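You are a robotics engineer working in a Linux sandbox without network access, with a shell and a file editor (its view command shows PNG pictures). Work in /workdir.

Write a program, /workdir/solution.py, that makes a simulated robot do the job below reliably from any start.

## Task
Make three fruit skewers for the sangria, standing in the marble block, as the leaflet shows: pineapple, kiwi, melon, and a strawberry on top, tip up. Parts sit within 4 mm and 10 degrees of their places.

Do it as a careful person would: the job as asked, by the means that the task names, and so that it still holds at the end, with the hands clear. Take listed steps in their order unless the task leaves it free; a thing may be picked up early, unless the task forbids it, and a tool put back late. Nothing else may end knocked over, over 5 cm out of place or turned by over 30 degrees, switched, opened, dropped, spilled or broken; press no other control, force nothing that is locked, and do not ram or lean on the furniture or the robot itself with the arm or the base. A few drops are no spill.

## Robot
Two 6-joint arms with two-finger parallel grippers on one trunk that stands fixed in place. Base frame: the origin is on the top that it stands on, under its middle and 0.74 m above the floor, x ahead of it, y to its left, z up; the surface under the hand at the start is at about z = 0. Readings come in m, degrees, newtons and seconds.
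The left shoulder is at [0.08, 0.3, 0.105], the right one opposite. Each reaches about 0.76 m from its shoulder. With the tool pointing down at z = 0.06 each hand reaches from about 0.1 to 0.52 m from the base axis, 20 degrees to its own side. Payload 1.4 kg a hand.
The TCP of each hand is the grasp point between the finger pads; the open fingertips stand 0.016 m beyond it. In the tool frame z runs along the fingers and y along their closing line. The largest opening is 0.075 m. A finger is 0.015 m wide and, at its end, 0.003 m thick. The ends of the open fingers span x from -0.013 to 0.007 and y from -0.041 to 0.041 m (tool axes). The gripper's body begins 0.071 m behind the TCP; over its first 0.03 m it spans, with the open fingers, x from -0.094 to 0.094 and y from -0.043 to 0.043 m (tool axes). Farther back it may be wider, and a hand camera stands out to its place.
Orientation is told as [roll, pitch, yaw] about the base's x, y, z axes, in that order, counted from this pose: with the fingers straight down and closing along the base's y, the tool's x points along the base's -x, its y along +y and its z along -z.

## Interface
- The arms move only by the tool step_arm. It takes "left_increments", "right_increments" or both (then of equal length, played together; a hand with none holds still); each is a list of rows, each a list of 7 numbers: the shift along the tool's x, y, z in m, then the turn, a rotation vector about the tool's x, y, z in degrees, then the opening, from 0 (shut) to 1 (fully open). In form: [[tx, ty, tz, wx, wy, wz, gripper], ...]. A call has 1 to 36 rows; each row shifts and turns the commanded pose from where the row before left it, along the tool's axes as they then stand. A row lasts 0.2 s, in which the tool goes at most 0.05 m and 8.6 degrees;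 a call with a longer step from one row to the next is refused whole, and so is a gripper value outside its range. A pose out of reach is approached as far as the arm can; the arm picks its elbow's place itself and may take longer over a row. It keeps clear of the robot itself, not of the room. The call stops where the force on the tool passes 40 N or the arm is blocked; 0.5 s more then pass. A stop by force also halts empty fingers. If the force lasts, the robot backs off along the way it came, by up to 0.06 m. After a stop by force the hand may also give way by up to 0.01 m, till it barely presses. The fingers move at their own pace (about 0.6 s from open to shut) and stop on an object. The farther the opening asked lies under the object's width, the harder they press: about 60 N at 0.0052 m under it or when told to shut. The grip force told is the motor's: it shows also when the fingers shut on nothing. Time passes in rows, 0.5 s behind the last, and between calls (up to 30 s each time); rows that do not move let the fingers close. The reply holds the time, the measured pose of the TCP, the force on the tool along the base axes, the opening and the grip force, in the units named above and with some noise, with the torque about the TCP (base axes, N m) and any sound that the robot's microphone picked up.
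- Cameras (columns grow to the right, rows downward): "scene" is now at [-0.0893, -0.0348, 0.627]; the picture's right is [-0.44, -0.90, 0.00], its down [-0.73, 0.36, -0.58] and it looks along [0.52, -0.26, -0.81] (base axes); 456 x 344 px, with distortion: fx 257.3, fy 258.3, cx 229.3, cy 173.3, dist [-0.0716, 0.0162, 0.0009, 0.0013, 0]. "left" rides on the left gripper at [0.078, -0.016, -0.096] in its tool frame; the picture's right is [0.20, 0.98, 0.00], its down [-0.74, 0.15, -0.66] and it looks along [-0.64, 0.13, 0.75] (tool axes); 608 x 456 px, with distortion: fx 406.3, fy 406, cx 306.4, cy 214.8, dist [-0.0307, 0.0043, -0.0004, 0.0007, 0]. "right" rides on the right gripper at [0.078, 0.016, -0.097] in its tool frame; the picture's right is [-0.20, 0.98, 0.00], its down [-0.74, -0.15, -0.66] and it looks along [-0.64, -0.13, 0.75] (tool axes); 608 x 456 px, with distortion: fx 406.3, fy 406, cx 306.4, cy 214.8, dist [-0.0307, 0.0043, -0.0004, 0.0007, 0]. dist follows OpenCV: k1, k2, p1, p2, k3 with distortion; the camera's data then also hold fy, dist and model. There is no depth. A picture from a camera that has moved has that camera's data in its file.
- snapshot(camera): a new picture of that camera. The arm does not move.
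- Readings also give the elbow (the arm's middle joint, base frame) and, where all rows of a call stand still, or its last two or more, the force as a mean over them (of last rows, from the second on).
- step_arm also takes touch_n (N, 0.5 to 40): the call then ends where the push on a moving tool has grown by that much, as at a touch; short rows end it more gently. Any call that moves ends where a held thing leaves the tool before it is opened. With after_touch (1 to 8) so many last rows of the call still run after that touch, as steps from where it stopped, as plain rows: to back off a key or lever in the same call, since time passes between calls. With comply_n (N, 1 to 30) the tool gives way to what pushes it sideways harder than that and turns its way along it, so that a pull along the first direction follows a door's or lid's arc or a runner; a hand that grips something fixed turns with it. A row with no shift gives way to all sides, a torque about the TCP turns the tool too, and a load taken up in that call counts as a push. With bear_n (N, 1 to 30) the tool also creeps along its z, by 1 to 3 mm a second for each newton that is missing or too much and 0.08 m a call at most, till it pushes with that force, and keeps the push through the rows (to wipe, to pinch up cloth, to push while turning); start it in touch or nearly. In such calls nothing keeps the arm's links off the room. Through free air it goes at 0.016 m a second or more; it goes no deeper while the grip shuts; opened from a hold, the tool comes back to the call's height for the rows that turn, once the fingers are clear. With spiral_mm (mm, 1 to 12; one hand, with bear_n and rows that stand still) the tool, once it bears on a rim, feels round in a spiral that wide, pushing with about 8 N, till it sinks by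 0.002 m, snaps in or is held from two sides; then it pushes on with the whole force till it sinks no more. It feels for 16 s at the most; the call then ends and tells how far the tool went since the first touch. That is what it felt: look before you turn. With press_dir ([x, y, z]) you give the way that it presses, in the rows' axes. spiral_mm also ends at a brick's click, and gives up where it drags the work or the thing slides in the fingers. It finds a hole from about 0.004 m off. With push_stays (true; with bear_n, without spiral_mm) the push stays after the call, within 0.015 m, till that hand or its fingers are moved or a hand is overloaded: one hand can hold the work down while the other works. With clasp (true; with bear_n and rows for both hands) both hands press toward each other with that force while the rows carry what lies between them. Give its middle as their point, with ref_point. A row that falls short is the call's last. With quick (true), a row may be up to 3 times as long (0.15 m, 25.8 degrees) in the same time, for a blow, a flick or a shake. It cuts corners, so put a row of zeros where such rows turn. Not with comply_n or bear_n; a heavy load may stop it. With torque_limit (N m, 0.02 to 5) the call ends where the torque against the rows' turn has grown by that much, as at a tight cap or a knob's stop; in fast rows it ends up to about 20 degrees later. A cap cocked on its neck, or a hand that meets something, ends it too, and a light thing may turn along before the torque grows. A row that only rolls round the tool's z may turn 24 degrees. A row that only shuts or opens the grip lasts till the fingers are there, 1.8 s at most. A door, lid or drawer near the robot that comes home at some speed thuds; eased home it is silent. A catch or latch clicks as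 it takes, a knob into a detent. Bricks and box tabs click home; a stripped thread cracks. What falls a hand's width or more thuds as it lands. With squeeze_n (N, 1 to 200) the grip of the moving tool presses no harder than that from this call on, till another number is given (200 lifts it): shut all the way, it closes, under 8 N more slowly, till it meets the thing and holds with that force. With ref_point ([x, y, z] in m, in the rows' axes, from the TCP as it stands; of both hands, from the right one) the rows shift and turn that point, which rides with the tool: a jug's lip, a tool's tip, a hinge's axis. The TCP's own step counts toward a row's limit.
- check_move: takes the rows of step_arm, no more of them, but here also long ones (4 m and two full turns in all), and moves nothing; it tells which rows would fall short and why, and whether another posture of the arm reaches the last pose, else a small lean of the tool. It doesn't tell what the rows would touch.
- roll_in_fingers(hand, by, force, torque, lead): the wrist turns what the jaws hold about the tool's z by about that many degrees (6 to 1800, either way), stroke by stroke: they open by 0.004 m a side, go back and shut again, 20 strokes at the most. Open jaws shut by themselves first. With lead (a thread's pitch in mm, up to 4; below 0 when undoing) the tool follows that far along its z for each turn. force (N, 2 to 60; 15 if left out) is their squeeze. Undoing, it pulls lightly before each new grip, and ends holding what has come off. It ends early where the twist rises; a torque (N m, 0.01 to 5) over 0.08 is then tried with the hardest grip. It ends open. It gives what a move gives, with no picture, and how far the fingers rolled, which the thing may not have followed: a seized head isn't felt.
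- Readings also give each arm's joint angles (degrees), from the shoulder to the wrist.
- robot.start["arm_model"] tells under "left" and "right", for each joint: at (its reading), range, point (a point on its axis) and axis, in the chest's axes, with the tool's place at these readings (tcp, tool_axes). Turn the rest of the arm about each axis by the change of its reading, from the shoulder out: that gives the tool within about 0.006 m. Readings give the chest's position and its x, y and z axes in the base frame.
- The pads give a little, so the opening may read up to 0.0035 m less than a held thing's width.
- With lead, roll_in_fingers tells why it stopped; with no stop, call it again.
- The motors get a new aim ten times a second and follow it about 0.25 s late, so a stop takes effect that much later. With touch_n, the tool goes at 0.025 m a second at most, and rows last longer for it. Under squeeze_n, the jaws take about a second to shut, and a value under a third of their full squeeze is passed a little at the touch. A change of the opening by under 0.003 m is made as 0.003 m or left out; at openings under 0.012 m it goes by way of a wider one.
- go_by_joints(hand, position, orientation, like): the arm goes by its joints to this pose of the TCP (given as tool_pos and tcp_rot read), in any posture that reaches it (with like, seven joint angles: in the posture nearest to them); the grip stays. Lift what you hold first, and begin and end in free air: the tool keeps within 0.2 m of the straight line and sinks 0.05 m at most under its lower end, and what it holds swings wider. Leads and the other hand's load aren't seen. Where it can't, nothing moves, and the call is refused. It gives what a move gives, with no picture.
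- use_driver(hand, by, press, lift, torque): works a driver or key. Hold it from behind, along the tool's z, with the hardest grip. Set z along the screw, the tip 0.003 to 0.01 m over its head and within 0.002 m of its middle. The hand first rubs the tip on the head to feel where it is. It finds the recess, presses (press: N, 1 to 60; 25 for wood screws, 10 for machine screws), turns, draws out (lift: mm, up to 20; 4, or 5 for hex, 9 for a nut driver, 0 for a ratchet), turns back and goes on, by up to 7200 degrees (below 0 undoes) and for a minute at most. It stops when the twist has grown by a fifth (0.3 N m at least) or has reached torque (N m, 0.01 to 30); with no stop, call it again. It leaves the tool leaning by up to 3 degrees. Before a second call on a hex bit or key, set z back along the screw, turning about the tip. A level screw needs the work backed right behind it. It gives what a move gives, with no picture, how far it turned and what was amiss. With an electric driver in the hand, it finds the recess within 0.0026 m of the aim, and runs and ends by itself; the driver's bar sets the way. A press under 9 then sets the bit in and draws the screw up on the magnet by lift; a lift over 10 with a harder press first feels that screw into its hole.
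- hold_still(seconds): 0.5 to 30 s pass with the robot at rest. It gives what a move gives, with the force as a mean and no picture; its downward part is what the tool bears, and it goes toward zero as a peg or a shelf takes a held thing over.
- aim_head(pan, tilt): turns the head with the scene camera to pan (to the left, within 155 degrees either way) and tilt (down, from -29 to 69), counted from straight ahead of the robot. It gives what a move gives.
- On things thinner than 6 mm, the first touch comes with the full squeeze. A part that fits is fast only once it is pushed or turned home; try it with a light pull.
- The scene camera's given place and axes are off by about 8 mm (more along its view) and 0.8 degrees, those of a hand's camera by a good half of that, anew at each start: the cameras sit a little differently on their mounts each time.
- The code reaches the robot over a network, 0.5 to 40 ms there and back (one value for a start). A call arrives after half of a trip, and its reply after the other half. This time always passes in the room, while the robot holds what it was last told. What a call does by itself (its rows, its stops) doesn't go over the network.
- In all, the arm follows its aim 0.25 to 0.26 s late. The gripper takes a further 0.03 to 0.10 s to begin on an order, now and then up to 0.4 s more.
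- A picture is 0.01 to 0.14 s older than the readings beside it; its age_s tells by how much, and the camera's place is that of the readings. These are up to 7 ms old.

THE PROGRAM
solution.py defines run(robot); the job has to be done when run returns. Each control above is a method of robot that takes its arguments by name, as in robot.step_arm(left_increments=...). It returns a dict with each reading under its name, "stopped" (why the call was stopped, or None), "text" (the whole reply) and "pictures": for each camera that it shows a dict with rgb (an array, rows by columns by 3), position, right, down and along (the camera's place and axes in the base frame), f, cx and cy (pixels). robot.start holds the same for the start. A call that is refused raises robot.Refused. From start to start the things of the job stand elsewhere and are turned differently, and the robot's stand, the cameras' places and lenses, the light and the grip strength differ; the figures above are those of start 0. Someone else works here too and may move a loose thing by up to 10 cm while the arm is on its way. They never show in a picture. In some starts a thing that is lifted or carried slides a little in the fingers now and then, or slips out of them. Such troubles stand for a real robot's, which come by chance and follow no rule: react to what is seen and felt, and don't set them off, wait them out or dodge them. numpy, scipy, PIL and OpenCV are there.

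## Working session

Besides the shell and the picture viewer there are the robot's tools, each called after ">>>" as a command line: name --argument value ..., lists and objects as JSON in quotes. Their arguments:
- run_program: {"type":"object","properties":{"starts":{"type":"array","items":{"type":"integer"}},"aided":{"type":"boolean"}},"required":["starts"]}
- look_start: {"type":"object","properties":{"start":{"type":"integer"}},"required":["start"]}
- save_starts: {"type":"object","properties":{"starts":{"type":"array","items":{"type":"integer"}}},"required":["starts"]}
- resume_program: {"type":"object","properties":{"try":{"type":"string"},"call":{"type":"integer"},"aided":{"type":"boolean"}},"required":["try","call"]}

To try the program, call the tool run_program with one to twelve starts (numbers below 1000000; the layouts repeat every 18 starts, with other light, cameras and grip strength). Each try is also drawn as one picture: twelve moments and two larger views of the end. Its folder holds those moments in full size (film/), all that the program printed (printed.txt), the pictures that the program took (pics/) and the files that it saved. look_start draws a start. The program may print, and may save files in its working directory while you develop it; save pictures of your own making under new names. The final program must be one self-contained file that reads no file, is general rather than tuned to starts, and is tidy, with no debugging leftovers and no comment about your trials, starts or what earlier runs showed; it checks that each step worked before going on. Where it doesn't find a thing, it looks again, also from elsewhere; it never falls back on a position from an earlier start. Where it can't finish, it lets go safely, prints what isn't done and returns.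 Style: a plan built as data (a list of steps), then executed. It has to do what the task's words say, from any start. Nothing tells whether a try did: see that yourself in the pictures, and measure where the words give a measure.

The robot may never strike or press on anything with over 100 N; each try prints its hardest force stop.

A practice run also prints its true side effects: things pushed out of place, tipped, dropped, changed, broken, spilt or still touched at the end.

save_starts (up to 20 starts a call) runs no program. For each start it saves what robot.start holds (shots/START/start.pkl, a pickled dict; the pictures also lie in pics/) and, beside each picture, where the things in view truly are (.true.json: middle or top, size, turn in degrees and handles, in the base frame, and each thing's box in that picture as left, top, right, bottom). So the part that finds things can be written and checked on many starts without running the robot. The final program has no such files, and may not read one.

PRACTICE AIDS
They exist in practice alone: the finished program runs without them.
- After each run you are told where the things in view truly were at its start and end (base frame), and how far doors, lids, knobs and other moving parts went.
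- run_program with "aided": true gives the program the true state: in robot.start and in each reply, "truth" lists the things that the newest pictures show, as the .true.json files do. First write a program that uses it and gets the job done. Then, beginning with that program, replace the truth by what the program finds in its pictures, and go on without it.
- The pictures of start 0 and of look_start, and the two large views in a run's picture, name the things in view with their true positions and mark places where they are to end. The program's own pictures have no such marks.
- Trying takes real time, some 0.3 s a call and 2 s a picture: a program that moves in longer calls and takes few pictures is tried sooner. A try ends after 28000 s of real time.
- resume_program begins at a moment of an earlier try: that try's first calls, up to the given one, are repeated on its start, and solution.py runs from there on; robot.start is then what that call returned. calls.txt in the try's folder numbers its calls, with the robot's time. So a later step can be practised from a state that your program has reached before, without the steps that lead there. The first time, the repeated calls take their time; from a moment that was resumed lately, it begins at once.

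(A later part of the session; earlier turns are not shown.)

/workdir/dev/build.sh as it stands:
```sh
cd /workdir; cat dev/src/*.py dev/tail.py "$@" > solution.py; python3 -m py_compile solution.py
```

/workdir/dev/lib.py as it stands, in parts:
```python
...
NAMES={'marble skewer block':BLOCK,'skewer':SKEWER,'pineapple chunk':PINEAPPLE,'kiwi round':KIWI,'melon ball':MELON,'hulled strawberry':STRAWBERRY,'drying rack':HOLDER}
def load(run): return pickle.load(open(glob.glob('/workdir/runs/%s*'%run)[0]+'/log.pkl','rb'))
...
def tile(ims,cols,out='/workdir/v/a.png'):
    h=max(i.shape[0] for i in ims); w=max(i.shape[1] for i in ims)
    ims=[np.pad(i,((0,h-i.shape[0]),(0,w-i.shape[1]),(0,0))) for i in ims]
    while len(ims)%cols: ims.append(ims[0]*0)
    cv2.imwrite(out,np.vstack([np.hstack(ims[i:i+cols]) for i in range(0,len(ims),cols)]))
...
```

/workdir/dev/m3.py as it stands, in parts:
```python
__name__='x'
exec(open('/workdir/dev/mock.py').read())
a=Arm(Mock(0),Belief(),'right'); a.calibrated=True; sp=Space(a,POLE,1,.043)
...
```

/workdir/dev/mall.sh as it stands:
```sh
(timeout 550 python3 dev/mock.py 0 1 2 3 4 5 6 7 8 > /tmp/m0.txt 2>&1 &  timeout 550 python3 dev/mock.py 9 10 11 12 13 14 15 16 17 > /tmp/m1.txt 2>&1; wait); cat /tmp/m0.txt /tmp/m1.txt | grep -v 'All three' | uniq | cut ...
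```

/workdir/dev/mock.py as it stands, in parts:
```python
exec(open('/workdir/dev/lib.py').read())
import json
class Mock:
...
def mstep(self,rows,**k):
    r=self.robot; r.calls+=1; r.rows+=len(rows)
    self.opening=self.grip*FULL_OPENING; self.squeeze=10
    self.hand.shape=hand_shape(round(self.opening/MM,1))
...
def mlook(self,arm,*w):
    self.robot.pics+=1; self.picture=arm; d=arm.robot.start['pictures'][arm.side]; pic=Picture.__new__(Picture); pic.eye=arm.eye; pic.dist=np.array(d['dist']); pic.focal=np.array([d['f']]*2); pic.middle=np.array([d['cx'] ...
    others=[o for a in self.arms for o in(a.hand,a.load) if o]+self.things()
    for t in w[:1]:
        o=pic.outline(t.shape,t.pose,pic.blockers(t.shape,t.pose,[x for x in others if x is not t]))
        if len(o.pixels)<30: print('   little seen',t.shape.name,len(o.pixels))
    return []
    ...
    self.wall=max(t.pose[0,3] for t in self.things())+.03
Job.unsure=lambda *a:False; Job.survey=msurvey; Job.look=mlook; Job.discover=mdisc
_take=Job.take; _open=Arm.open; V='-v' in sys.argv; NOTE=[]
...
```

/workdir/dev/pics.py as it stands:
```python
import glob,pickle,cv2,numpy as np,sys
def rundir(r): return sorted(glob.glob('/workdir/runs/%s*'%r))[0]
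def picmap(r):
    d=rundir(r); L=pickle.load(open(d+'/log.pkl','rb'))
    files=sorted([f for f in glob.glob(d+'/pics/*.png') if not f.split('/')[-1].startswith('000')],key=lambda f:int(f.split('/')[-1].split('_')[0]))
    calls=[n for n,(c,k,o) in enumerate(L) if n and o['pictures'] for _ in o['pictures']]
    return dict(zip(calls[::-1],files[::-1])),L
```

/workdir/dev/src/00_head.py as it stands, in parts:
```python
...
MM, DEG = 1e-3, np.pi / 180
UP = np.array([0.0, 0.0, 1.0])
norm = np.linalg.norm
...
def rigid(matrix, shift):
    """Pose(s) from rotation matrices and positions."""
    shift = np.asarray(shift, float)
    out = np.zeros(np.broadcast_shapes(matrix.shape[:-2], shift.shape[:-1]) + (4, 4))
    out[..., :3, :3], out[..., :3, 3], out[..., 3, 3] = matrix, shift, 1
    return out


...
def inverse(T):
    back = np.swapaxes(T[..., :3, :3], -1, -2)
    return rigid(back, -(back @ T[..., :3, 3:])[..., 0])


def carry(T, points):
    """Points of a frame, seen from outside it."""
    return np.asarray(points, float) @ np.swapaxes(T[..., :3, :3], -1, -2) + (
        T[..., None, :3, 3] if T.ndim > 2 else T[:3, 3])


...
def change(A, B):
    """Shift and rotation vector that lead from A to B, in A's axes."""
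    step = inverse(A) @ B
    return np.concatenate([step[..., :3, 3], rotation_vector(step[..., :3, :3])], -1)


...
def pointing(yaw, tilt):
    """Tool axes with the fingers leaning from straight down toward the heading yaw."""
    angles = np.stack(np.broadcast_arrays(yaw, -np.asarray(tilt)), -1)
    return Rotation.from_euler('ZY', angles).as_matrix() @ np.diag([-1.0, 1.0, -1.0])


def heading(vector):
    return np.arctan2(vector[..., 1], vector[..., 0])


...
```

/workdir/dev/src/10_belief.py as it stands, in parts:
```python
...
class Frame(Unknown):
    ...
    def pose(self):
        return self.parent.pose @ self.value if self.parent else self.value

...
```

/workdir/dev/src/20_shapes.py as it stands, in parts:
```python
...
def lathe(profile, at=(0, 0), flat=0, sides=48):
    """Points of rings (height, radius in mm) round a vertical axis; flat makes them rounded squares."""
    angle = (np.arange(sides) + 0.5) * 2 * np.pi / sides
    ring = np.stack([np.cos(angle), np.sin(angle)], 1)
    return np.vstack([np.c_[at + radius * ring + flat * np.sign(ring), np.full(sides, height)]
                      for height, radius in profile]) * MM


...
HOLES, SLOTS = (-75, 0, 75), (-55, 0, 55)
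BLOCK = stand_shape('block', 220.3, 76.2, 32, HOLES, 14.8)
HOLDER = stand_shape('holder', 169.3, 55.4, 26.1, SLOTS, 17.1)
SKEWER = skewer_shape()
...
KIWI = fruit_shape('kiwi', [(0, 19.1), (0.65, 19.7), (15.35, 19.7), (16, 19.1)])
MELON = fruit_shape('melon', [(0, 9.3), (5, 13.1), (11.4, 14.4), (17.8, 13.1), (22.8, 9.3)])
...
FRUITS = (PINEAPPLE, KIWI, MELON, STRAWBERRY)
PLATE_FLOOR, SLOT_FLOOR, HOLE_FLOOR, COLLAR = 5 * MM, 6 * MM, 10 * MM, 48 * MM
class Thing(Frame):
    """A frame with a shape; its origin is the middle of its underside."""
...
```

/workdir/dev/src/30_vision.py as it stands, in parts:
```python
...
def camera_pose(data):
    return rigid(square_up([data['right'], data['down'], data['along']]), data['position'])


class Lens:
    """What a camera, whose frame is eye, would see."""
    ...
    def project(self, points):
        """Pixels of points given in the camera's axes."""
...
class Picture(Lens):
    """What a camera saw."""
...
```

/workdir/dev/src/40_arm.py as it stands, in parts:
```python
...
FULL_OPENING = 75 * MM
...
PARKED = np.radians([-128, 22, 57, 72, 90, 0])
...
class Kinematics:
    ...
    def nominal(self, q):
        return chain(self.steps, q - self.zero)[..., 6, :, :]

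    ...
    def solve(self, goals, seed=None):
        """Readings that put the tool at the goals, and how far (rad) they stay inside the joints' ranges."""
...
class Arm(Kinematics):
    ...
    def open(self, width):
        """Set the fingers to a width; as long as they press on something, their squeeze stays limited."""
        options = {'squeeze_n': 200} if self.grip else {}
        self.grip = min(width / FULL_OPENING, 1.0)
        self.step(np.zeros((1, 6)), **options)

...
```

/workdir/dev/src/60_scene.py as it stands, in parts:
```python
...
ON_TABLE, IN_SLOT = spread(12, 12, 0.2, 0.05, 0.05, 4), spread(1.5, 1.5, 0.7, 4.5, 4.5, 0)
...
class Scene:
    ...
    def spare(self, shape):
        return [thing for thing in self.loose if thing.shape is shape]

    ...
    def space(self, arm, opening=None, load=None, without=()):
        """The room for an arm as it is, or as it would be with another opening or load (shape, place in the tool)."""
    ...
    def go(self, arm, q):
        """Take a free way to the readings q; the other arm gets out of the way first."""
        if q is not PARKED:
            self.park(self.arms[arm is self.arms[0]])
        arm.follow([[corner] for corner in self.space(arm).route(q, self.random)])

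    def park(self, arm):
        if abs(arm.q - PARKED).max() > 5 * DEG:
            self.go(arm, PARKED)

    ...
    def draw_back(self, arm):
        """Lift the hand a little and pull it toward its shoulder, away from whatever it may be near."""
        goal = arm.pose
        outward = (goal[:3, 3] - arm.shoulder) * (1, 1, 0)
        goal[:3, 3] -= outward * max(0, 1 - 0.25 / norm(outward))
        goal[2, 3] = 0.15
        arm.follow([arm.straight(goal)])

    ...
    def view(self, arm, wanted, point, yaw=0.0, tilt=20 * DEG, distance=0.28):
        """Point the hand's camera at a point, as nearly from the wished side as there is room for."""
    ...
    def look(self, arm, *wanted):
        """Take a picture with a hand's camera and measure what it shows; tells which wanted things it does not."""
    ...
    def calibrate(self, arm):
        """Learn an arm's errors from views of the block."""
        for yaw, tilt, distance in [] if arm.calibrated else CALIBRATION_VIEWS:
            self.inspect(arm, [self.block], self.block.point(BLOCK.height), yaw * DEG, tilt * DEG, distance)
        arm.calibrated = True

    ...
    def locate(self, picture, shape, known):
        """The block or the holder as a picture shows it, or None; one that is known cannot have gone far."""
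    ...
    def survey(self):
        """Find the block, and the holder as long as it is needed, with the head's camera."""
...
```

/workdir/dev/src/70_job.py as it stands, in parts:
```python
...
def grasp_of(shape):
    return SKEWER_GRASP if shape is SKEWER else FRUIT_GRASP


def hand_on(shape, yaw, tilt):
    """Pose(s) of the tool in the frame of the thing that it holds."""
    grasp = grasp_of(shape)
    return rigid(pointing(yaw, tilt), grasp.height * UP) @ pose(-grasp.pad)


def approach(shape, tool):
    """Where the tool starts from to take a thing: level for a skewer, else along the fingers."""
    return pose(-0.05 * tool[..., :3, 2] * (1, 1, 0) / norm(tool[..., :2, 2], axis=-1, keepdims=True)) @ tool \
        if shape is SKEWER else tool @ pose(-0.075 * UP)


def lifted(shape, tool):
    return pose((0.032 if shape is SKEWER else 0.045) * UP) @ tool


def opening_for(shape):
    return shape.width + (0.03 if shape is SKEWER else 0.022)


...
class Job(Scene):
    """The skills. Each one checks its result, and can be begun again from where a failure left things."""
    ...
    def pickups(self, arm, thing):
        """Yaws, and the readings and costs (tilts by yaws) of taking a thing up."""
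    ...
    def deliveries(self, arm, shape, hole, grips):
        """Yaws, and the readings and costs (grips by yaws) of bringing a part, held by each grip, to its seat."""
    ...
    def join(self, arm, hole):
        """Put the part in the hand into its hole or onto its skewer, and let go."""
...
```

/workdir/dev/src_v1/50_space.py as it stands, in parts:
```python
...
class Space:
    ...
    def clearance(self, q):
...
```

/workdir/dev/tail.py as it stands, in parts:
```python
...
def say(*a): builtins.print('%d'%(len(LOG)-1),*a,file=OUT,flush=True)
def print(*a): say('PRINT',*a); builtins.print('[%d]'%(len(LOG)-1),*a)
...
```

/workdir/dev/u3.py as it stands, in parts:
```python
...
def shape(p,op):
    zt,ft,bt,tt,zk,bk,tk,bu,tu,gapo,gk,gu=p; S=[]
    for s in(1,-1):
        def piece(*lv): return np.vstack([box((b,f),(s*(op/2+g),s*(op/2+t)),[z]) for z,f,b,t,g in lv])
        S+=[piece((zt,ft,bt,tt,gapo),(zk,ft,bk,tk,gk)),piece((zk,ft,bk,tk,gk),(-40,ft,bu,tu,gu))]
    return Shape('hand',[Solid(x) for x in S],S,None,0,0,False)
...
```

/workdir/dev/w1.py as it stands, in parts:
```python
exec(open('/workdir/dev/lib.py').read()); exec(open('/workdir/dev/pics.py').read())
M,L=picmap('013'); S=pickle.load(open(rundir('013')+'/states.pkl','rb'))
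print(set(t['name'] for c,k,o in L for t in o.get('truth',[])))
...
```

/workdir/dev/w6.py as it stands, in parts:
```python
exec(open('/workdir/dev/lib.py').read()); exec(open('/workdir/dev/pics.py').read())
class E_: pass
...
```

```bash
cd /workdir; sed -i 's/Limb/Body/g' dev/src/*.py; python3 - <<'EOF'
s=open('/workdir/dev/mock.py').read()
s=s.replace("self.opening=self.grip*FULL_OPENING; self.squeeze=10","self.opening=self.grip*FULL_OPENING or self.want-MM; self.squeeze=10")
s=s.replace("Job.unsure=","Job.glance=lambda *a:0; Job.unsure=")
open('/workdir/dev/mock.py','w').write(s)
EOF
nproc; cat > dev/w7.py <<'EOF'
exec(open('/workdir/dev/lib.py').read()); exec(open('/workdir/dev/pics.py').read())
class E_: pass
run='014_start0'; M,L=picmap(run); S=pickle.load(open(rundir(run)+'/states.pkl','rb')); SH={s.name:s for s in (BLOCK,HOLDER,SKEWER,*FRUITS)}
r=E_(); r.start=pickle.load(open('/workdir/shots/0/start.pkl','rb'))
for n in (334,336,338,340,342,344,482,486,549,553):
  out=[]
  for shift in ((0,0,0),(0.06,-0.05,0.2),(-0.03,0.08,-0.3)):
    job=Job(r); T=S[max(k for k in S if k<n)]['things']
    for a in job.arms: a.q=PARKED
    B=[P for nm,P,_ in T if nm=='block'][0]; job.block=Thing(job.belief,BLOCK,B@pose((*shift[:2],0),shift[2]*UP),ON_TABLE)
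    for nm,P,_ in T:
        if nm in SH and nm not in('block','holder') and norm(P[:2,3]-B[:2,3])<.09 and P[2,3]<.13: job.stacks[0].append(Thing(job.belief,SH[nm],inverse(B)@P,ON_TABLE,job.block))
    d=dict(L[n][2]['pictures']['scene'],rgb=cv2.imread(M[n])[...,::-1]); job.head.value=camera_pose(d); pic=Picture(d,job.head_eye)
    k=job.locate(pic,BLOCK,job.block); out.append(None if k is None else (change(B,k.pose)[[0,1,5]]/(MM,MM,DEG)).round().tolist())
  print(n,len(job.stacks[0]),out)
EOF
python3 dev/w7.py; bash dev/mall.sh
```

```text
2
334 9 [[0.0, 0.0, 0.0], [4.0, -1.0, 1.0], [4.0, -1.0, 1.0]]
336 9 [[7.0, 10.0, 1.0], None, None]
338 9 [[-9.0, -11.0, 1.0], [-9.0, -11.0, 1.0], [-9.0, -11.0, 1.0]]
340 9 [[0.0, 0.0, 0.0], [5.0, -2.0, 1.0], [5.0, -1.0, 1.0]]
342 9 [[0.0, 0.0, 0.0], [7.0, 3.0, 1.0], [7.0, 3.0, 1.0]]
344 9 [[0.0, 0.0, 0.0], [-1.0, -8.0, 1.0], [-2.0, -8.0, 1.0]]
482 13 [[0.0, 0.0, 0.0], [5.0, -1.0, 1.0], [5.0, -1.0, 1.0]]
486 13 [[-9.0, -11.0, 1.0], [-9.0, -11.0, 1.0], [-9.0, -11.0, 1.0]]
549 14 [[0.0, 0.0, 0.0], [8.0, -1.0, 1.0], [8.0, -1.0, 0.0]]
553 14 [[0.0, 0.0, 0.0], [1.0, -7.0, 1.0], [1.0, -7.0, 1.0]]
0 calls 210 pics 84 rows 1703 29s Rsk13 Rsk18 Rsk8 Rpi24 Rpi24 Rpi30 Rki24 Rki30 Rki24 Rme24 Rme24 Rme30 Rst24 Rst24 Rst30
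1 calls 211 pics 84 rows 1904 24s Rsk13 Rsk18 Rsk18 Rpi24 Rpi24 Rpi30 Rki24 Rki24 Rki30 Rme24 Rme24 Rme30 Rst24 Rst24 Rst30
2 calls 212 pics 84 rows 1911 23s Rsk18 Rsk13 Rsk18 Rpi12 Rpi24 Rpi30 Rki24 Rki24 Rki30 Rme24 Rme24 Rme30 Rst30 Rst24 Rst30
3 calls 233 pics 90 rows 2347 32s Lsk23 Rsk23 Rsk13 Rpi24 Lpi24 Rpi24 Rki24 Rki24 Lki30 Lme24 Lme24 Rme24 Rst30 Rst24 Rst30
4 calls 215 pics 85 rows 1995 23s Rsk13 Rsk18 Rsk18 Rpi24 Rpi30 Rpi30 Rki24 Rki24 Rki30 Rme24 Rme24 Rme30 Rst24 Rst24 Rst30
5 calls 210 pics 84 rows 1746 26s Rsk13 Rsk13 Rsk13 Rpi24 Rpi30 Rpi30 Rki24 Rki30 Rki24 Rme24 Rme24 Rme24 Rst30 Rst24 Rst24
6 calls 218 pics 84 rows 2004 21s Rsk13 Rsk18 Rsk18 Rpi24 Rpi24 Rpi36 Rki24 Rki24 Rki36 Rme24 Rme30 Rme36 Rst24 Rst24 Rst36
7 calls 211 pics 84 rows 1859 26s Rsk13 Rsk18 Rsk18 Rpi24 Rpi18 Rpi30 Rki24 Rki30 Rki30 Rme24 Rme24 Rme30 Rst30 Rst24 Rst30
8 calls 211 pics 84 rows 1869 25s Rsk13 Rsk13 Rsk18 Rpi24 Rpi30 Rpi30 Rki24 Rki24 Rki30 Rme24 Rme30 Rme30 Rst30 Rst24 Rst30
melon 3: no melon can be brought there
Not done: melon 3
9 calls 186 pics 70 rows 1935 25s Rsk18 Rsk23 Lsk18 Lpi36 Rpi30 Lpi24 Lki30 Rki24 Lki30 Lme30 Lme24
10 calls 213 pics 84 rows 1900 22s Rsk13 Rsk18 Rsk18 Rpi18 Rpi30 Rpi30 Rki24 Rki24 Rki30 Rme24 Rme24 Rme30 Rst30 Rst30 Rst30
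11 calls 211 pics 84 rows 1883 26s Rsk13 Rsk23 Rsk13 Rpi24 Rpi24 Rpi30 Rki24 Rki24 Rki30 Rme24 Rme24 Rme30 Rst24 Rst24 Rst30
12 calls 213 pics 84 rows 1733 30s Rsk13 Rsk13 Rsk8 Rpi24 Rpi24 Rpi12 Rki24 Rki24 Rki42 Rme30 Rme24 Rme36 Rst24 Rst24 Rst30
13 calls 210 pics 84 rows 1821 25s Rsk13 Rsk13 Rsk13 Rpi24 Rpi24 Rpi24 Rki24 Rki30 Rki30 Rme24 Rme24 Rme30 Rst24 Rst24 Rst30
14 calls 213 pics 85 rows 1814 26s Lsk18 Lsk18 Lsk18 Lpi24 Lpi30 Lpi24 Lki24 Lki30 Lki30 Lme24 Lme30 Lme24 Lst24 Lst36 Lst42
15 calls 214 pics 84 rows 1957 23s Rsk13 Rsk23 Rsk18 Rpi18 Rpi30 Rpi24 Rki24 Rki24 Rki30 Rme24 Rme24 Rme30 Rst24 Rst24 Rst30
16 calls 213 pics 84 rows 1917 22s Rsk13 Rsk18 Rsk18 Rpi24 Rpi24 Rpi30 Rki24 Rki24 Rki30 Rme24 Rme24 Rme30 Rst24 Rst24 Rst30
17 calls 211 pics 84 rows 1876 25s Rsk13 Rsk13 Rsk18 Rpi24 Rpi24 Rpi30 Rki24 Rki24 Rki30 Rme24 Rme24 Rme30 Rst30 Rst30 Rst30
```

```bash
cd /workdir; cat > dev/m9.py <<'EOF'
__name__='x'; exec(open('/workdir/dev/mock.py').read())
_ch=Job.choose
def ch(self,shape,hole):
    if shape is MELON or shape is KIWI:
        g=grasp_of(shape); print(shape.name,'hole',hole,'holes',[(carry(self.block.pose,(x*MM,0,0))[:2]/MM).round() for x in HOLES])
        for arm in self.arms:
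            for t in self.spare(shape): print(' ',arm.side,'up',(t.pose[:2,3]/MM).round(),self.pickups(arm,t)[2].min(1).round(1))
            for h in range(3):
                if len(self.stacks[h])==len(self.stacks[hole]): print(' ',arm.side,'down',h,self.deliveries(arm,shape,h,hand_on(shape,0,g.tilts))[2].min(1).round(1))
    r=_ch(self,shape,hole); return r
Job.choose=ch
run(Mock(9))
EOF
python3 dev/m9.py 2>&1 | sed -n '/^melon hole/,$p' | head -40
```

```text
melon hole 0 holes [array([350., -48.]), array([275., -40.]), array([200., -32.])]
  right up [390. 260.] [inf inf inf inf inf inf 0.7]
  right up [290. 290.] [inf inf inf inf inf 0.5 0.2]
  right up [ 176. -331.] [inf inf inf inf inf inf inf]
  right down 0 [inf 0.6 0.4 0.4 0.4 0.4 0.4]
  right down 1 [1.3 0.4 0.4 0.4 0.4 0.4 0.4]
  right down 2 [0.9 0.4 0.4 0.4 0.4 0.4 0.4]
  left up [390. 260.] [0.  0.  0.  0.  0.1 0.3 0.8]
  left up [290. 290.] [0.1 0.1 0.1 0.1 0.2 0.3 0.4]
  left up [ 176. -331.] [inf inf inf inf inf inf inf]
  left down 0 [inf inf 0.5 0.4 0.4 0.4 0.4]
  left down 1 [inf 0.8 0.4 0.4 0.4 0.4 0.4]
  left down 2 [1.8 0.5 0.4 0.4 0.4 0.4 0.4]
melon hole 1 holes [array([350., -48.]), array([275., -40.]), array([200., -32.])]
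  right up [290. 290.] [inf inf inf inf inf 0.5 0.2]
  right up [ 176. -331.] [inf inf inf inf inf inf inf]
  right down 1 [1.3 0.4 0.4 0.4 0.4 0.4 0.4]
  right down 2 [0.9 0.4 0.4 0.4 0.4 0.4 0.4]
  left up [290. 290.] [0.1 0.1 0.1 0.1 0.2 0.3 0.4]
  left up [ 176. -331.] [inf inf inf inf inf inf inf]
  left down 1 [inf 0.8 0.4 0.4 0.4 0.4 0.4]
  left down 2 [1.8 0.5 0.4 0.4 0.4 0.4 0.4]
melon hole 2 holes [array([350., -48.]), array([275., -40.]), array([200., -32.])]
  right up [ 176. -331.] [inf inf inf inf inf inf inf]
  right down 2 [0.9 0.4 0.4 0.4 0.4 0.4 0.4]
  left up [ 176. -331.] [inf inf inf inf inf inf inf]
  left down 2 [1.8 0.5 0.4 0.4 0.4 0.4 0.4]
melon 3: no melon can be brought there
melon hole 2 holes [array([350., -48.]), array([275., -40.]), array([200., -32.])]
  right up [ 176. -331.] [inf inf inf inf inf inf inf]
  right down 2 [0.9 0.4 0.4 0.4 0.4 0.4 0.4]
  left up [ 176. -331.] [inf inf inf inf inf inf inf]
  left down 2 [1.8 0.5 0.4 0.4 0.4 0.4 0.4]
melon 3: no melon can be brought there
melon hole 2 holes [array([350., -48.]), array([275., -40.]), array([200., -32.])]
  right up [ 176. -331.] [inf inf inf inf inf inf inf]
  right down 2 [0.9 0.4 0.4 0.4 0.4 0.4 0.4]
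  left up [ 176. -331.] [inf inf inf inf inf inf inf]
  left down 2 [1.8 0.5 0.4 0.4 0.4 0.4 0.4]
melon 3: no melon can be brought there
```

```bash
cd /workdir; cat > dev/m9b.py <<'EOF'
__name__='x'; exec(open('/workdir/dev/mock.py').read())
for n in range(18):
    r=Mock(n); F=[t for t in r.truth if any(NAMES.get(t['name']) is f for f in FRUITS)]
    d=[min(norm(np.array(t['centre'][:2])-(0.08,s*0.3)) for s in(1,-1)) for t in F]
    print(n,len(F),'nearest %.0f farthest %.0f'%(min(d)/MM,max(d)/MM), [(t['name'][:3],t['centre'][:2]) for t in F] if n==9 else '', [(t['name'],t['centre'][:2],t['yaw']) for t in r.truth if 'plate' in t['name']] if n==9 else '')
EOF
python3 dev/m9b.py; ls shots/9/pics
```

```text
0 12 nearest 230 farthest 470  
1 12 nearest 201 farthest 437  
2 12 nearest 137 farthest 423  
3 12 nearest 131 farthest 330  
4 11 nearest 227 farthest 410  
5 12 nearest 255 farthest 438  
6 12 nearest 227 farthest 425  
7 12 nearest 210 farthest 431  
8 12 nearest 249 farthest 457  
9 12 nearest 100 farthest 313 [('pin', [0.227, 0.254]), ('kiw', [0.241, -0.248]), ('mel', [0.39, 0.26]), ('hul', [0.248, -0.324]), ('pin', [0.265, 0.188]), ('kiw', [0.313, -0.242]), ('mel', [0.29, 0.29]), ('hul', [0.319, -0.318]), ('pin', [0.169, -0.255]), ('kiw', [0.352, 0.326]), ('mel', [0.176, -0.331]), ('hul', [0.328, 0.224])] []
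10 12 nearest 276 farthest 488  
11 12 nearest 176 farthest 469  
12 12 nearest 156 farthest 333  
13 12 nearest 255 farthest 441  
14 10 nearest 154 farthest 408  
15 11 nearest 215 farthest 375  
16 12 nearest 149 farthest 416  
17 12 nearest 292 farthest 465  
000_left.json
000_left.png
000_left.true.json
000_right.json
000_right.png
000_right.true.json
000_scene.json
000_scene.png
000_scene.true.json
```

View /workdir/shots/9/pics/000_scene.png

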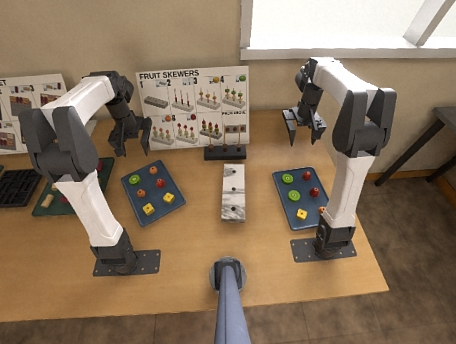

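```bash
cd /workdir; cat > dev/m9c.py <<'EOF'
__name__='x'; exec(open('/workdir/dev/mock.py').read())
job=Job(Mock(9)); job.block=job.holder=None
for arm in job.arms: arm.calibrated=True
yaws=np.arange(0,181,15)*DEG
for arm,pts in ((job.arms[0],[(0.18,-0.3),(0.165,-0.3),(0.15,-0.3)]),(job.arms[1],[(0.176,-0.331)])):
  for p in pts:
    place=pose((*p,PLATE_FLOOR)); nat=heading(place[:3,3]-arm.shoulder); print(arm.side,p,'yaws',np.degrees(yaws).round())
    for tilt in ((-20,-10,0,12,24,36,48) if arm.side=='right' else (42,48,54,60)):
        tools=place@hand_on(MELON,nat+yaws,tilt*DEG); poses=np.stack([approach(MELON,tools),lifted(MELON,tools),tools],1)
        sp=job.space(arm,opening_for(MELON)); q,room=arm.solve(poses); c=sp.clearance(q.reshape(-1,6)).reshape(len(q),3,3).min(1)
        print('  %3d'%tilt,' '.join('%10s'%('-' if r.min()<0 else '%d/%d/%d'%(r.min()/DEG,k[0]/MM,k[2]/MM)) for r,k in list(zip(room,c))[:10]), 'tab %.1f'%(c[0,1]/MM))
EOF
python3 dev/m9c.py
```

```text
right (0.18, -0.3) yaws [  0.  15.  30.  45.  60.  75.  90. 105. 120. 135. 150. 165. 180.]
  -20   5/36/-19   6/23/-25   6/22/-23   7/16/-14    7/10/-2     8/0/12     8/4/26     7/0/40   5/-11/51   2/-18/60 tab 4.1
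  -10   9/20/-35   9/21/-41   9/16/-34    9/3/-18      9/4/0     9/0/20     8/4/39     7/0/56    5/-4/69   3/-15/80 tab 4.9
    0   12/2/-46   12/3/-53   12/0/-37  11/-3/-15     11/0/6     9/0/28     8/4/48     6/0/65     5/4/80   2/-13/92 tab 5.9
   12 15/-22/-58 14/-20/-63 13/-22/-39   12/0/-13  10/-10/11     8/0/35     5/4/57     3/0/77          -          - tab 4.8
   24 14/-46/-61 13/-45/-63 10/-25/-29    7/-2/-5   5/-11/19     2/0/44          -          -          -          - tab 3.9
   36  9/-45/-59          -          -          -          -          -          -          -          -          - tab 3.3
   48          -          -          -          -          -          -          -          -          -          - tab -11.1
right (0.165, -0.3) yaws [  0.  15.  30.  45.  60.  75.  90. 105. 120. 135. 150. 165. 180.]
  -20   5/22/-31   6/18/-37   6/14/-35    6/5/-26    7/4/-13     7/-8/0   6/-10/14   5/-14/26   3/-21/34   0/-27/39 tab 4.1
  -10    9/7/-46    9/9/-54    9/4/-45   8/-4/-28    8/-2/-8   7/-14/10   6/-10/28   5/-14/45   3/-11/59   0/-25/69 tab 4.9
    0  11/-8/-56  11/-7/-64 10/-11/-46 10/-10/-22     9/-8/0   7/-14/21   6/-10/40   4/-14/56    2/-8/70   0/-18/80 tab 5.9
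   12 12/-29/-51 11/-29/-55 11/-25/-35   9/-9/-14    7/-17/8   5/-14/29   3/-10/49   1/-13/67          -          - tab 4.8
   24 11/-32/-58  9/-33/-59  6/-27/-29   3/-12/-4   1/-24/16          -          -          -          -          - tab 3.9
   36  5/-33/-56          -          -          -          -          -          -          -          -          - tab 3.3
   48          -          -          -          -          -          -          -          -          -          - tab -12.4
right (0.15, -0.3) yaws [  0.  15.  30.  45.  60.  75.  90. 105. 120. 135. 150. 165. 180.]
  -20    5/9/-42    5/9/-49    5/6/-47    6/3/-37   6/-1/-24   5/-9/-10    5/-17/3   3/-25/11   1/-28/16          - tab 4.1
  -10   8/-2/-56   8/-3/-66   7/-2/-54    7/0/-36   7/-7/-17    6/-15/0   4/-19/17   3/-23/33   0/-20/47          - tab 4.9
    0  9/-11/-60  9/-12/-72   8/-9/-51   8/-2/-28   7/-14/-6   5/-20/14   4/-20/33   2/-20/48   0/-17/60          - tab 5.9
   12  9/-17/-56  8/-18/-62  8/-13/-37   6/-8/-12    4/-25/7   2/-23/25   0/-19/42          -          -          - tab 4.8
   24  7/-19/-57  4/-19/-54  0/-14/-26          -          -          -          -          -          -          - tab 3.9
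   36  2/-27/-61          -          -          -          -          -          -          -          -          - tab 3.3
   48          -          -          -          -          -          -          -          -          -          - tab -9.2
left (0.176, -0.331) yaws [  0.  15.  30.  45.  60.  75.  90. 105. 120. 135. 150. 165. 180.]
   42  14/-7/176          -          -          -          -          -          -          -          -          - tab 3.2
   48  48/-7/244 43/-24/246 25/-28/231          -          -          -          -          -          -          - tab 3.1
   54 62/-11/279 59/-24/282 48/-31/276          -          -          -          -          -          -          - tab -12.5
   60 69/-10/306 68/-35/308 52/-43/305 37/-45/284          -          -          -          -          -          - tab -29.4
```

```bash
cd /workdir; cat > dev/x_base.py <<'EOF'

def _run(robot):
    job=Job(robot); R,L=job.arms
    for arm in job.arms: job.draw_back(arm); job.park(arm)
    job.survey(); job.calibrate(L)
    for yaw,tilt in ((0,45),(30,45)):
        job.view(L,[],np.array([0.09,-0.29,0.06]),yaw*DEG,tilt*DEG,0.25); job.look(L)
    job.park(L)
    stage=rigid(pointing(80*DEG,5*DEG),(0.24,-0.3,0.14)); q,room=R.solve(stage[None]); job.go(R,q[0])
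    here=R.nominal(R.command); seen=set()
    for z in (0.026,0.1):
      for tilt in (-10,0,12,24):
        s=''
        for yaw in (0,30,60,75,90,105):
            best='-'
            for r in (0.16,0.14,0.12,0.11,0.10,0.09,0.08,0.07):
                g=rigid(pointing(yaw*DEG,tilt*DEG),(0.08+r,-0.3,z)); mid=rigid(pointing(yaw*DEG,tilt*DEG),(0.26,-0.3,z))
                rows=change(np.array([here,mid]),np.array([mid,g])); rows=np.c_[rows[:,:3],rows[:,3:]/DEG,[.7,.7]]
                t=robot.r.check_move(right_increments=rows.tolist())['text']; say(z,tilt,yaw,r,t)
                if 'short' in t or 'row 2' in t: break
                best=r
            s+=' %s'%best
        print(z,tilt,s)
EOF
bash dev/build.sh dev/x_base.py
```

```text
(no output)
```

>>> run_program --starts '[9]' --aided true

```text
start 9: the program ran to its end; ended at 93 s after 281 calls; force stops 0; side effects: none; picture: runs/016_start9/film.png
truly, at the start (base frame, m): marble skewer block middle [0.275, -0.04, 0.016], turned 174.0 degrees; skewer middle [0.463, 0.034, 0.086], turned -92.0 degrees; pineapple chunk middle [0.227, 0.254, 0.015], turned 127.0 degrees; kiwi round middle [0.241, -0.248, 0.013], turned 85.0 degrees; melon ball middle [0.39, 0.26, 0.017], turned 93.0 degrees; hulled strawberry middle [0.248, -0.324, 0.021], turned 51.0 degrees; skewer middle [0.46, -0.021, 0.086], turned -92.0 degrees; pineapple chunk middle [0.265, 0.188, 0.015], turned 59.0 degrees; kiwi round middle [0.313, -0.242, 0.013], turned 17.0 degrees; melon ball middle [0.29, 0.29, 0.017], turned 25.0 degrees; hulled strawberry middle [0.319, -0.318, 0.021], turned -17.0 degrees; skewer middle [0.458, -0.076, 0.086], turned -92.0 degrees; pineapple chunk middle [0.169, -0.255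, 0.015], turned -34.0 degrees; kiwi round middle [0.352, 0.326, 0.013], turned -26.0 degrees; melon ball middle [0.176, -0.331, 0.017], turned -68.0 degrees; hulled strawberry middle [0.328, 0.224, 0.021], turned -60.0 degrees
truly, at the end (base frame, m): marble skewer block middle [0.275, -0.04, 0.016], turned 174.0 degrees; skewer middle [0.463, 0.034, 0.086], turned -92.0 degrees; pineapple chunk middle [0.227, 0.254, 0.015], turned 127.0 degrees; kiwi round middle [0.241, -0.248, 0.013], turned 85.0 degrees; melon ball middle [0.39, 0.26, 0.017], turned 93.0 degrees; hulled strawberry middle [0.248, -0.324, 0.021], turned 51.0 degrees; skewer middle [0.46, -0.021, 0.086], turned -92.0 degrees; pineapple chunk middle [0.265, 0.188, 0.015], turned 59.0 degrees; kiwi round middle [0.313, -0.242, 0.013], turned 17.0 degrees; melon ball middle [0.29, 0.29, 0.017], turned 25.0 degrees; hulled strawberry middle [0.319, -0.318, 0.021], turned -17.0 degrees; skewer middle [0.458, -0.076, 0.086], turned -92.0 degrees; pineapple chunk middle [0.169, -0.255, 0.015], turned -34.0 degrees; kiwi round middle [0.352, 0.326, 0.013], turned -26.0 degrees; melon ball middle [0.176, -0.331, 0.017], turned -68.0 degrees; hulled strawberry middle [0.328, 0.224, 0.021], turned -60.0 degrees
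[30] 0.026 -10  0.12 0.12 0.09 0.1 0.11 0.11
[30] 0.026 0  0.14 0.14 0.1 0.11 0.11 0.12
[30] 0.026 12  - 0.16 0.11 0.11 0.11 0.12
[30] 0.026 24  - 0.16 0.11 0.11 0.11 0.12
[30] 0.1 -10  0.07 0.07 0.09 0.09 0.09 0.1
[30] 0.1 0  0.09 0.08 0.09 0.09 0.09 0.1
[30] 0.1 12  0.11 0.1 0.09 0.1 0.1 0.1
[30] 0.1 24  0.16 0.12 0.1 0.1 0.1 0.11
```

```bash
cd /workdir; grep "0.026 0 75\|0.026 0 0 \|0.026 12 60" runs/016_start9/log.txt | cut -c1-330 | tail -14; grep "look" runs/016_start9/log.txt | tail -2 | cut -c1-30; python3 - <<'EOF'
exec(open('/workdir/dev/lib.py').read()); exec(open('/workdir/dev/pics.py').read())
M,L=picmap('016'); S=pickle.load(open(rundir('016')+'/states.pkl','rb')); ims=[]
class E_: pass
for n in sorted(S)[-2:]:
    im=cv2.imread(M[n]); d=dict(L[n][2]['pictures']['left'],rgb=im); e=E_(); e.pose=S[n]['eye']; lens=Lens(d,e); im=cv2.resize(im,None,fx=1.4,fy=1.4)
    for z,r,c in ((0,30,(0,255,0)),(0,40,(0,255,255)),(40,30,(0,255,0)),(40,40,(0,255,255)),(105,30,(0,255,0)),(105,40,(0,255,255))):
        for p in lens.project(carry(inverse(e.pose),lathe([(z,r)],at=(80,-300)))): cv2.circle(im,tuple((p*1.4).astype(int)),1,c,-1)
    ims.append(im[::-1,::-1])
tile(ims,2)
EOF
```

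```text
30 0.026 0 0 0.16 every row is in reach
30 0.026 0 0 0.14 every row is in reach
30 0.026 0 0 0.12 right hand would fall short: row 2 (row 2: the arm would meet the robot's body; short by 0.021 m and 0.0 degrees; no clear posture reaches the last pose from here; it does with the tool turned by [-11.0, 11.0, 0.0] degrees about the base axes)
30 0.026 0 75 0.16 every row is in reach
30 0.026 0 75 0.14 every row is in reach
30 0.026 0 75 0.12 every row is in reach
30 0.026 0 75 0.11 every row is in reach
30 0.026 0 75 0.1 right hand would fall short: row 2 (row 2: the arm would meet the robot's body; short by 0.007 m and 0.0 degrees; no clear posture reaches the last pose from here; it does with the tool turned by [-14.0, 4.0, 0.0] degrees about the base axes)
30 0.026 12 60 0.16 every row is in reach
30 0.026 12 60 0.14 every row is in reach
30 0.026 12 60 0.12 every row is in reach
30 0.026 12 60 0.11 every row is in reach
30 0.026 12 60 0.1 right hand would fall short: row 2 (row 2: the arm would meet the robot's body; short by 0.009 m and 0.0 degrees; no clear posture reaches the last pose from here; it does with the tool turned by [-14.0, -4.0, -2.0] degrees about the base axes)
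23   look l bl hid| 
25   look l bl hid| 
```

View /workdir/v/a.png

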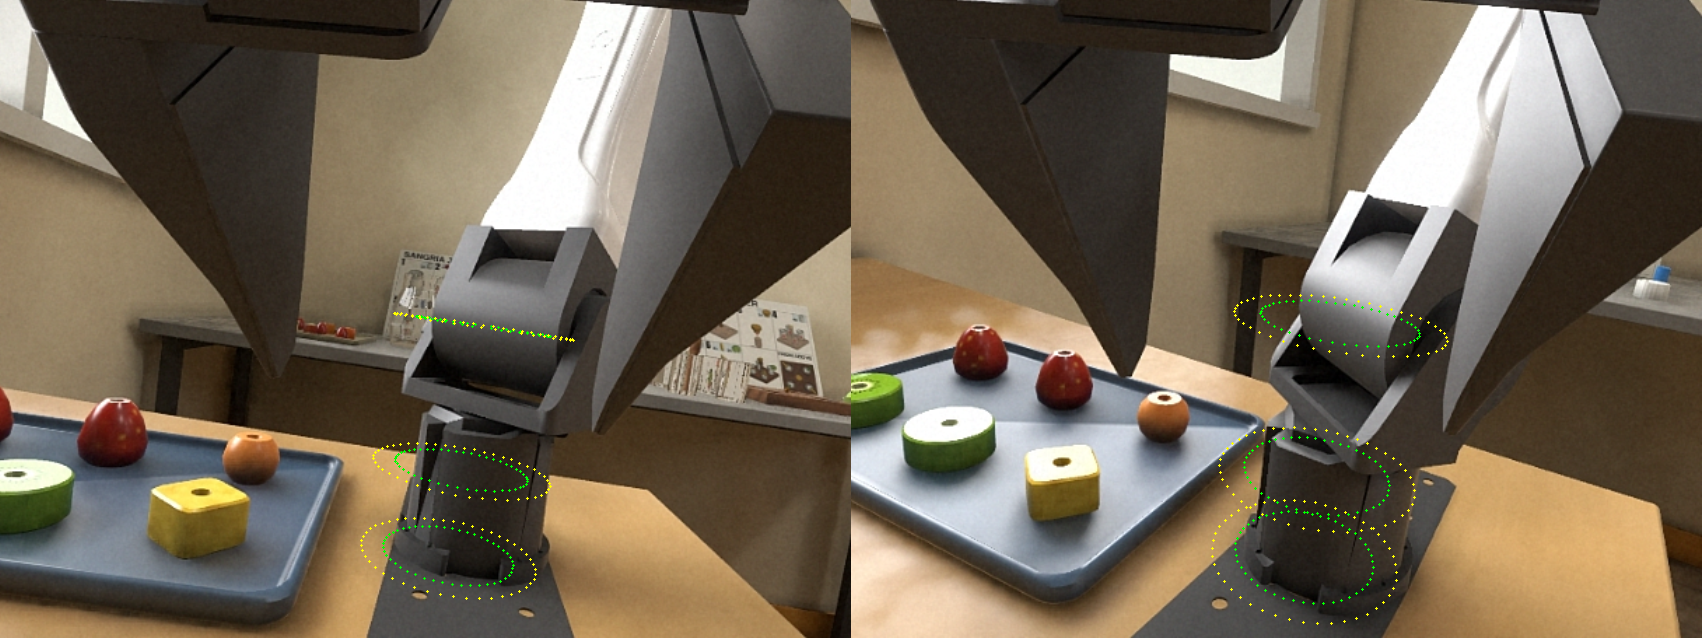

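```bash
cd /workdir; bash dev/build.sh
```

```text
(no output)
```

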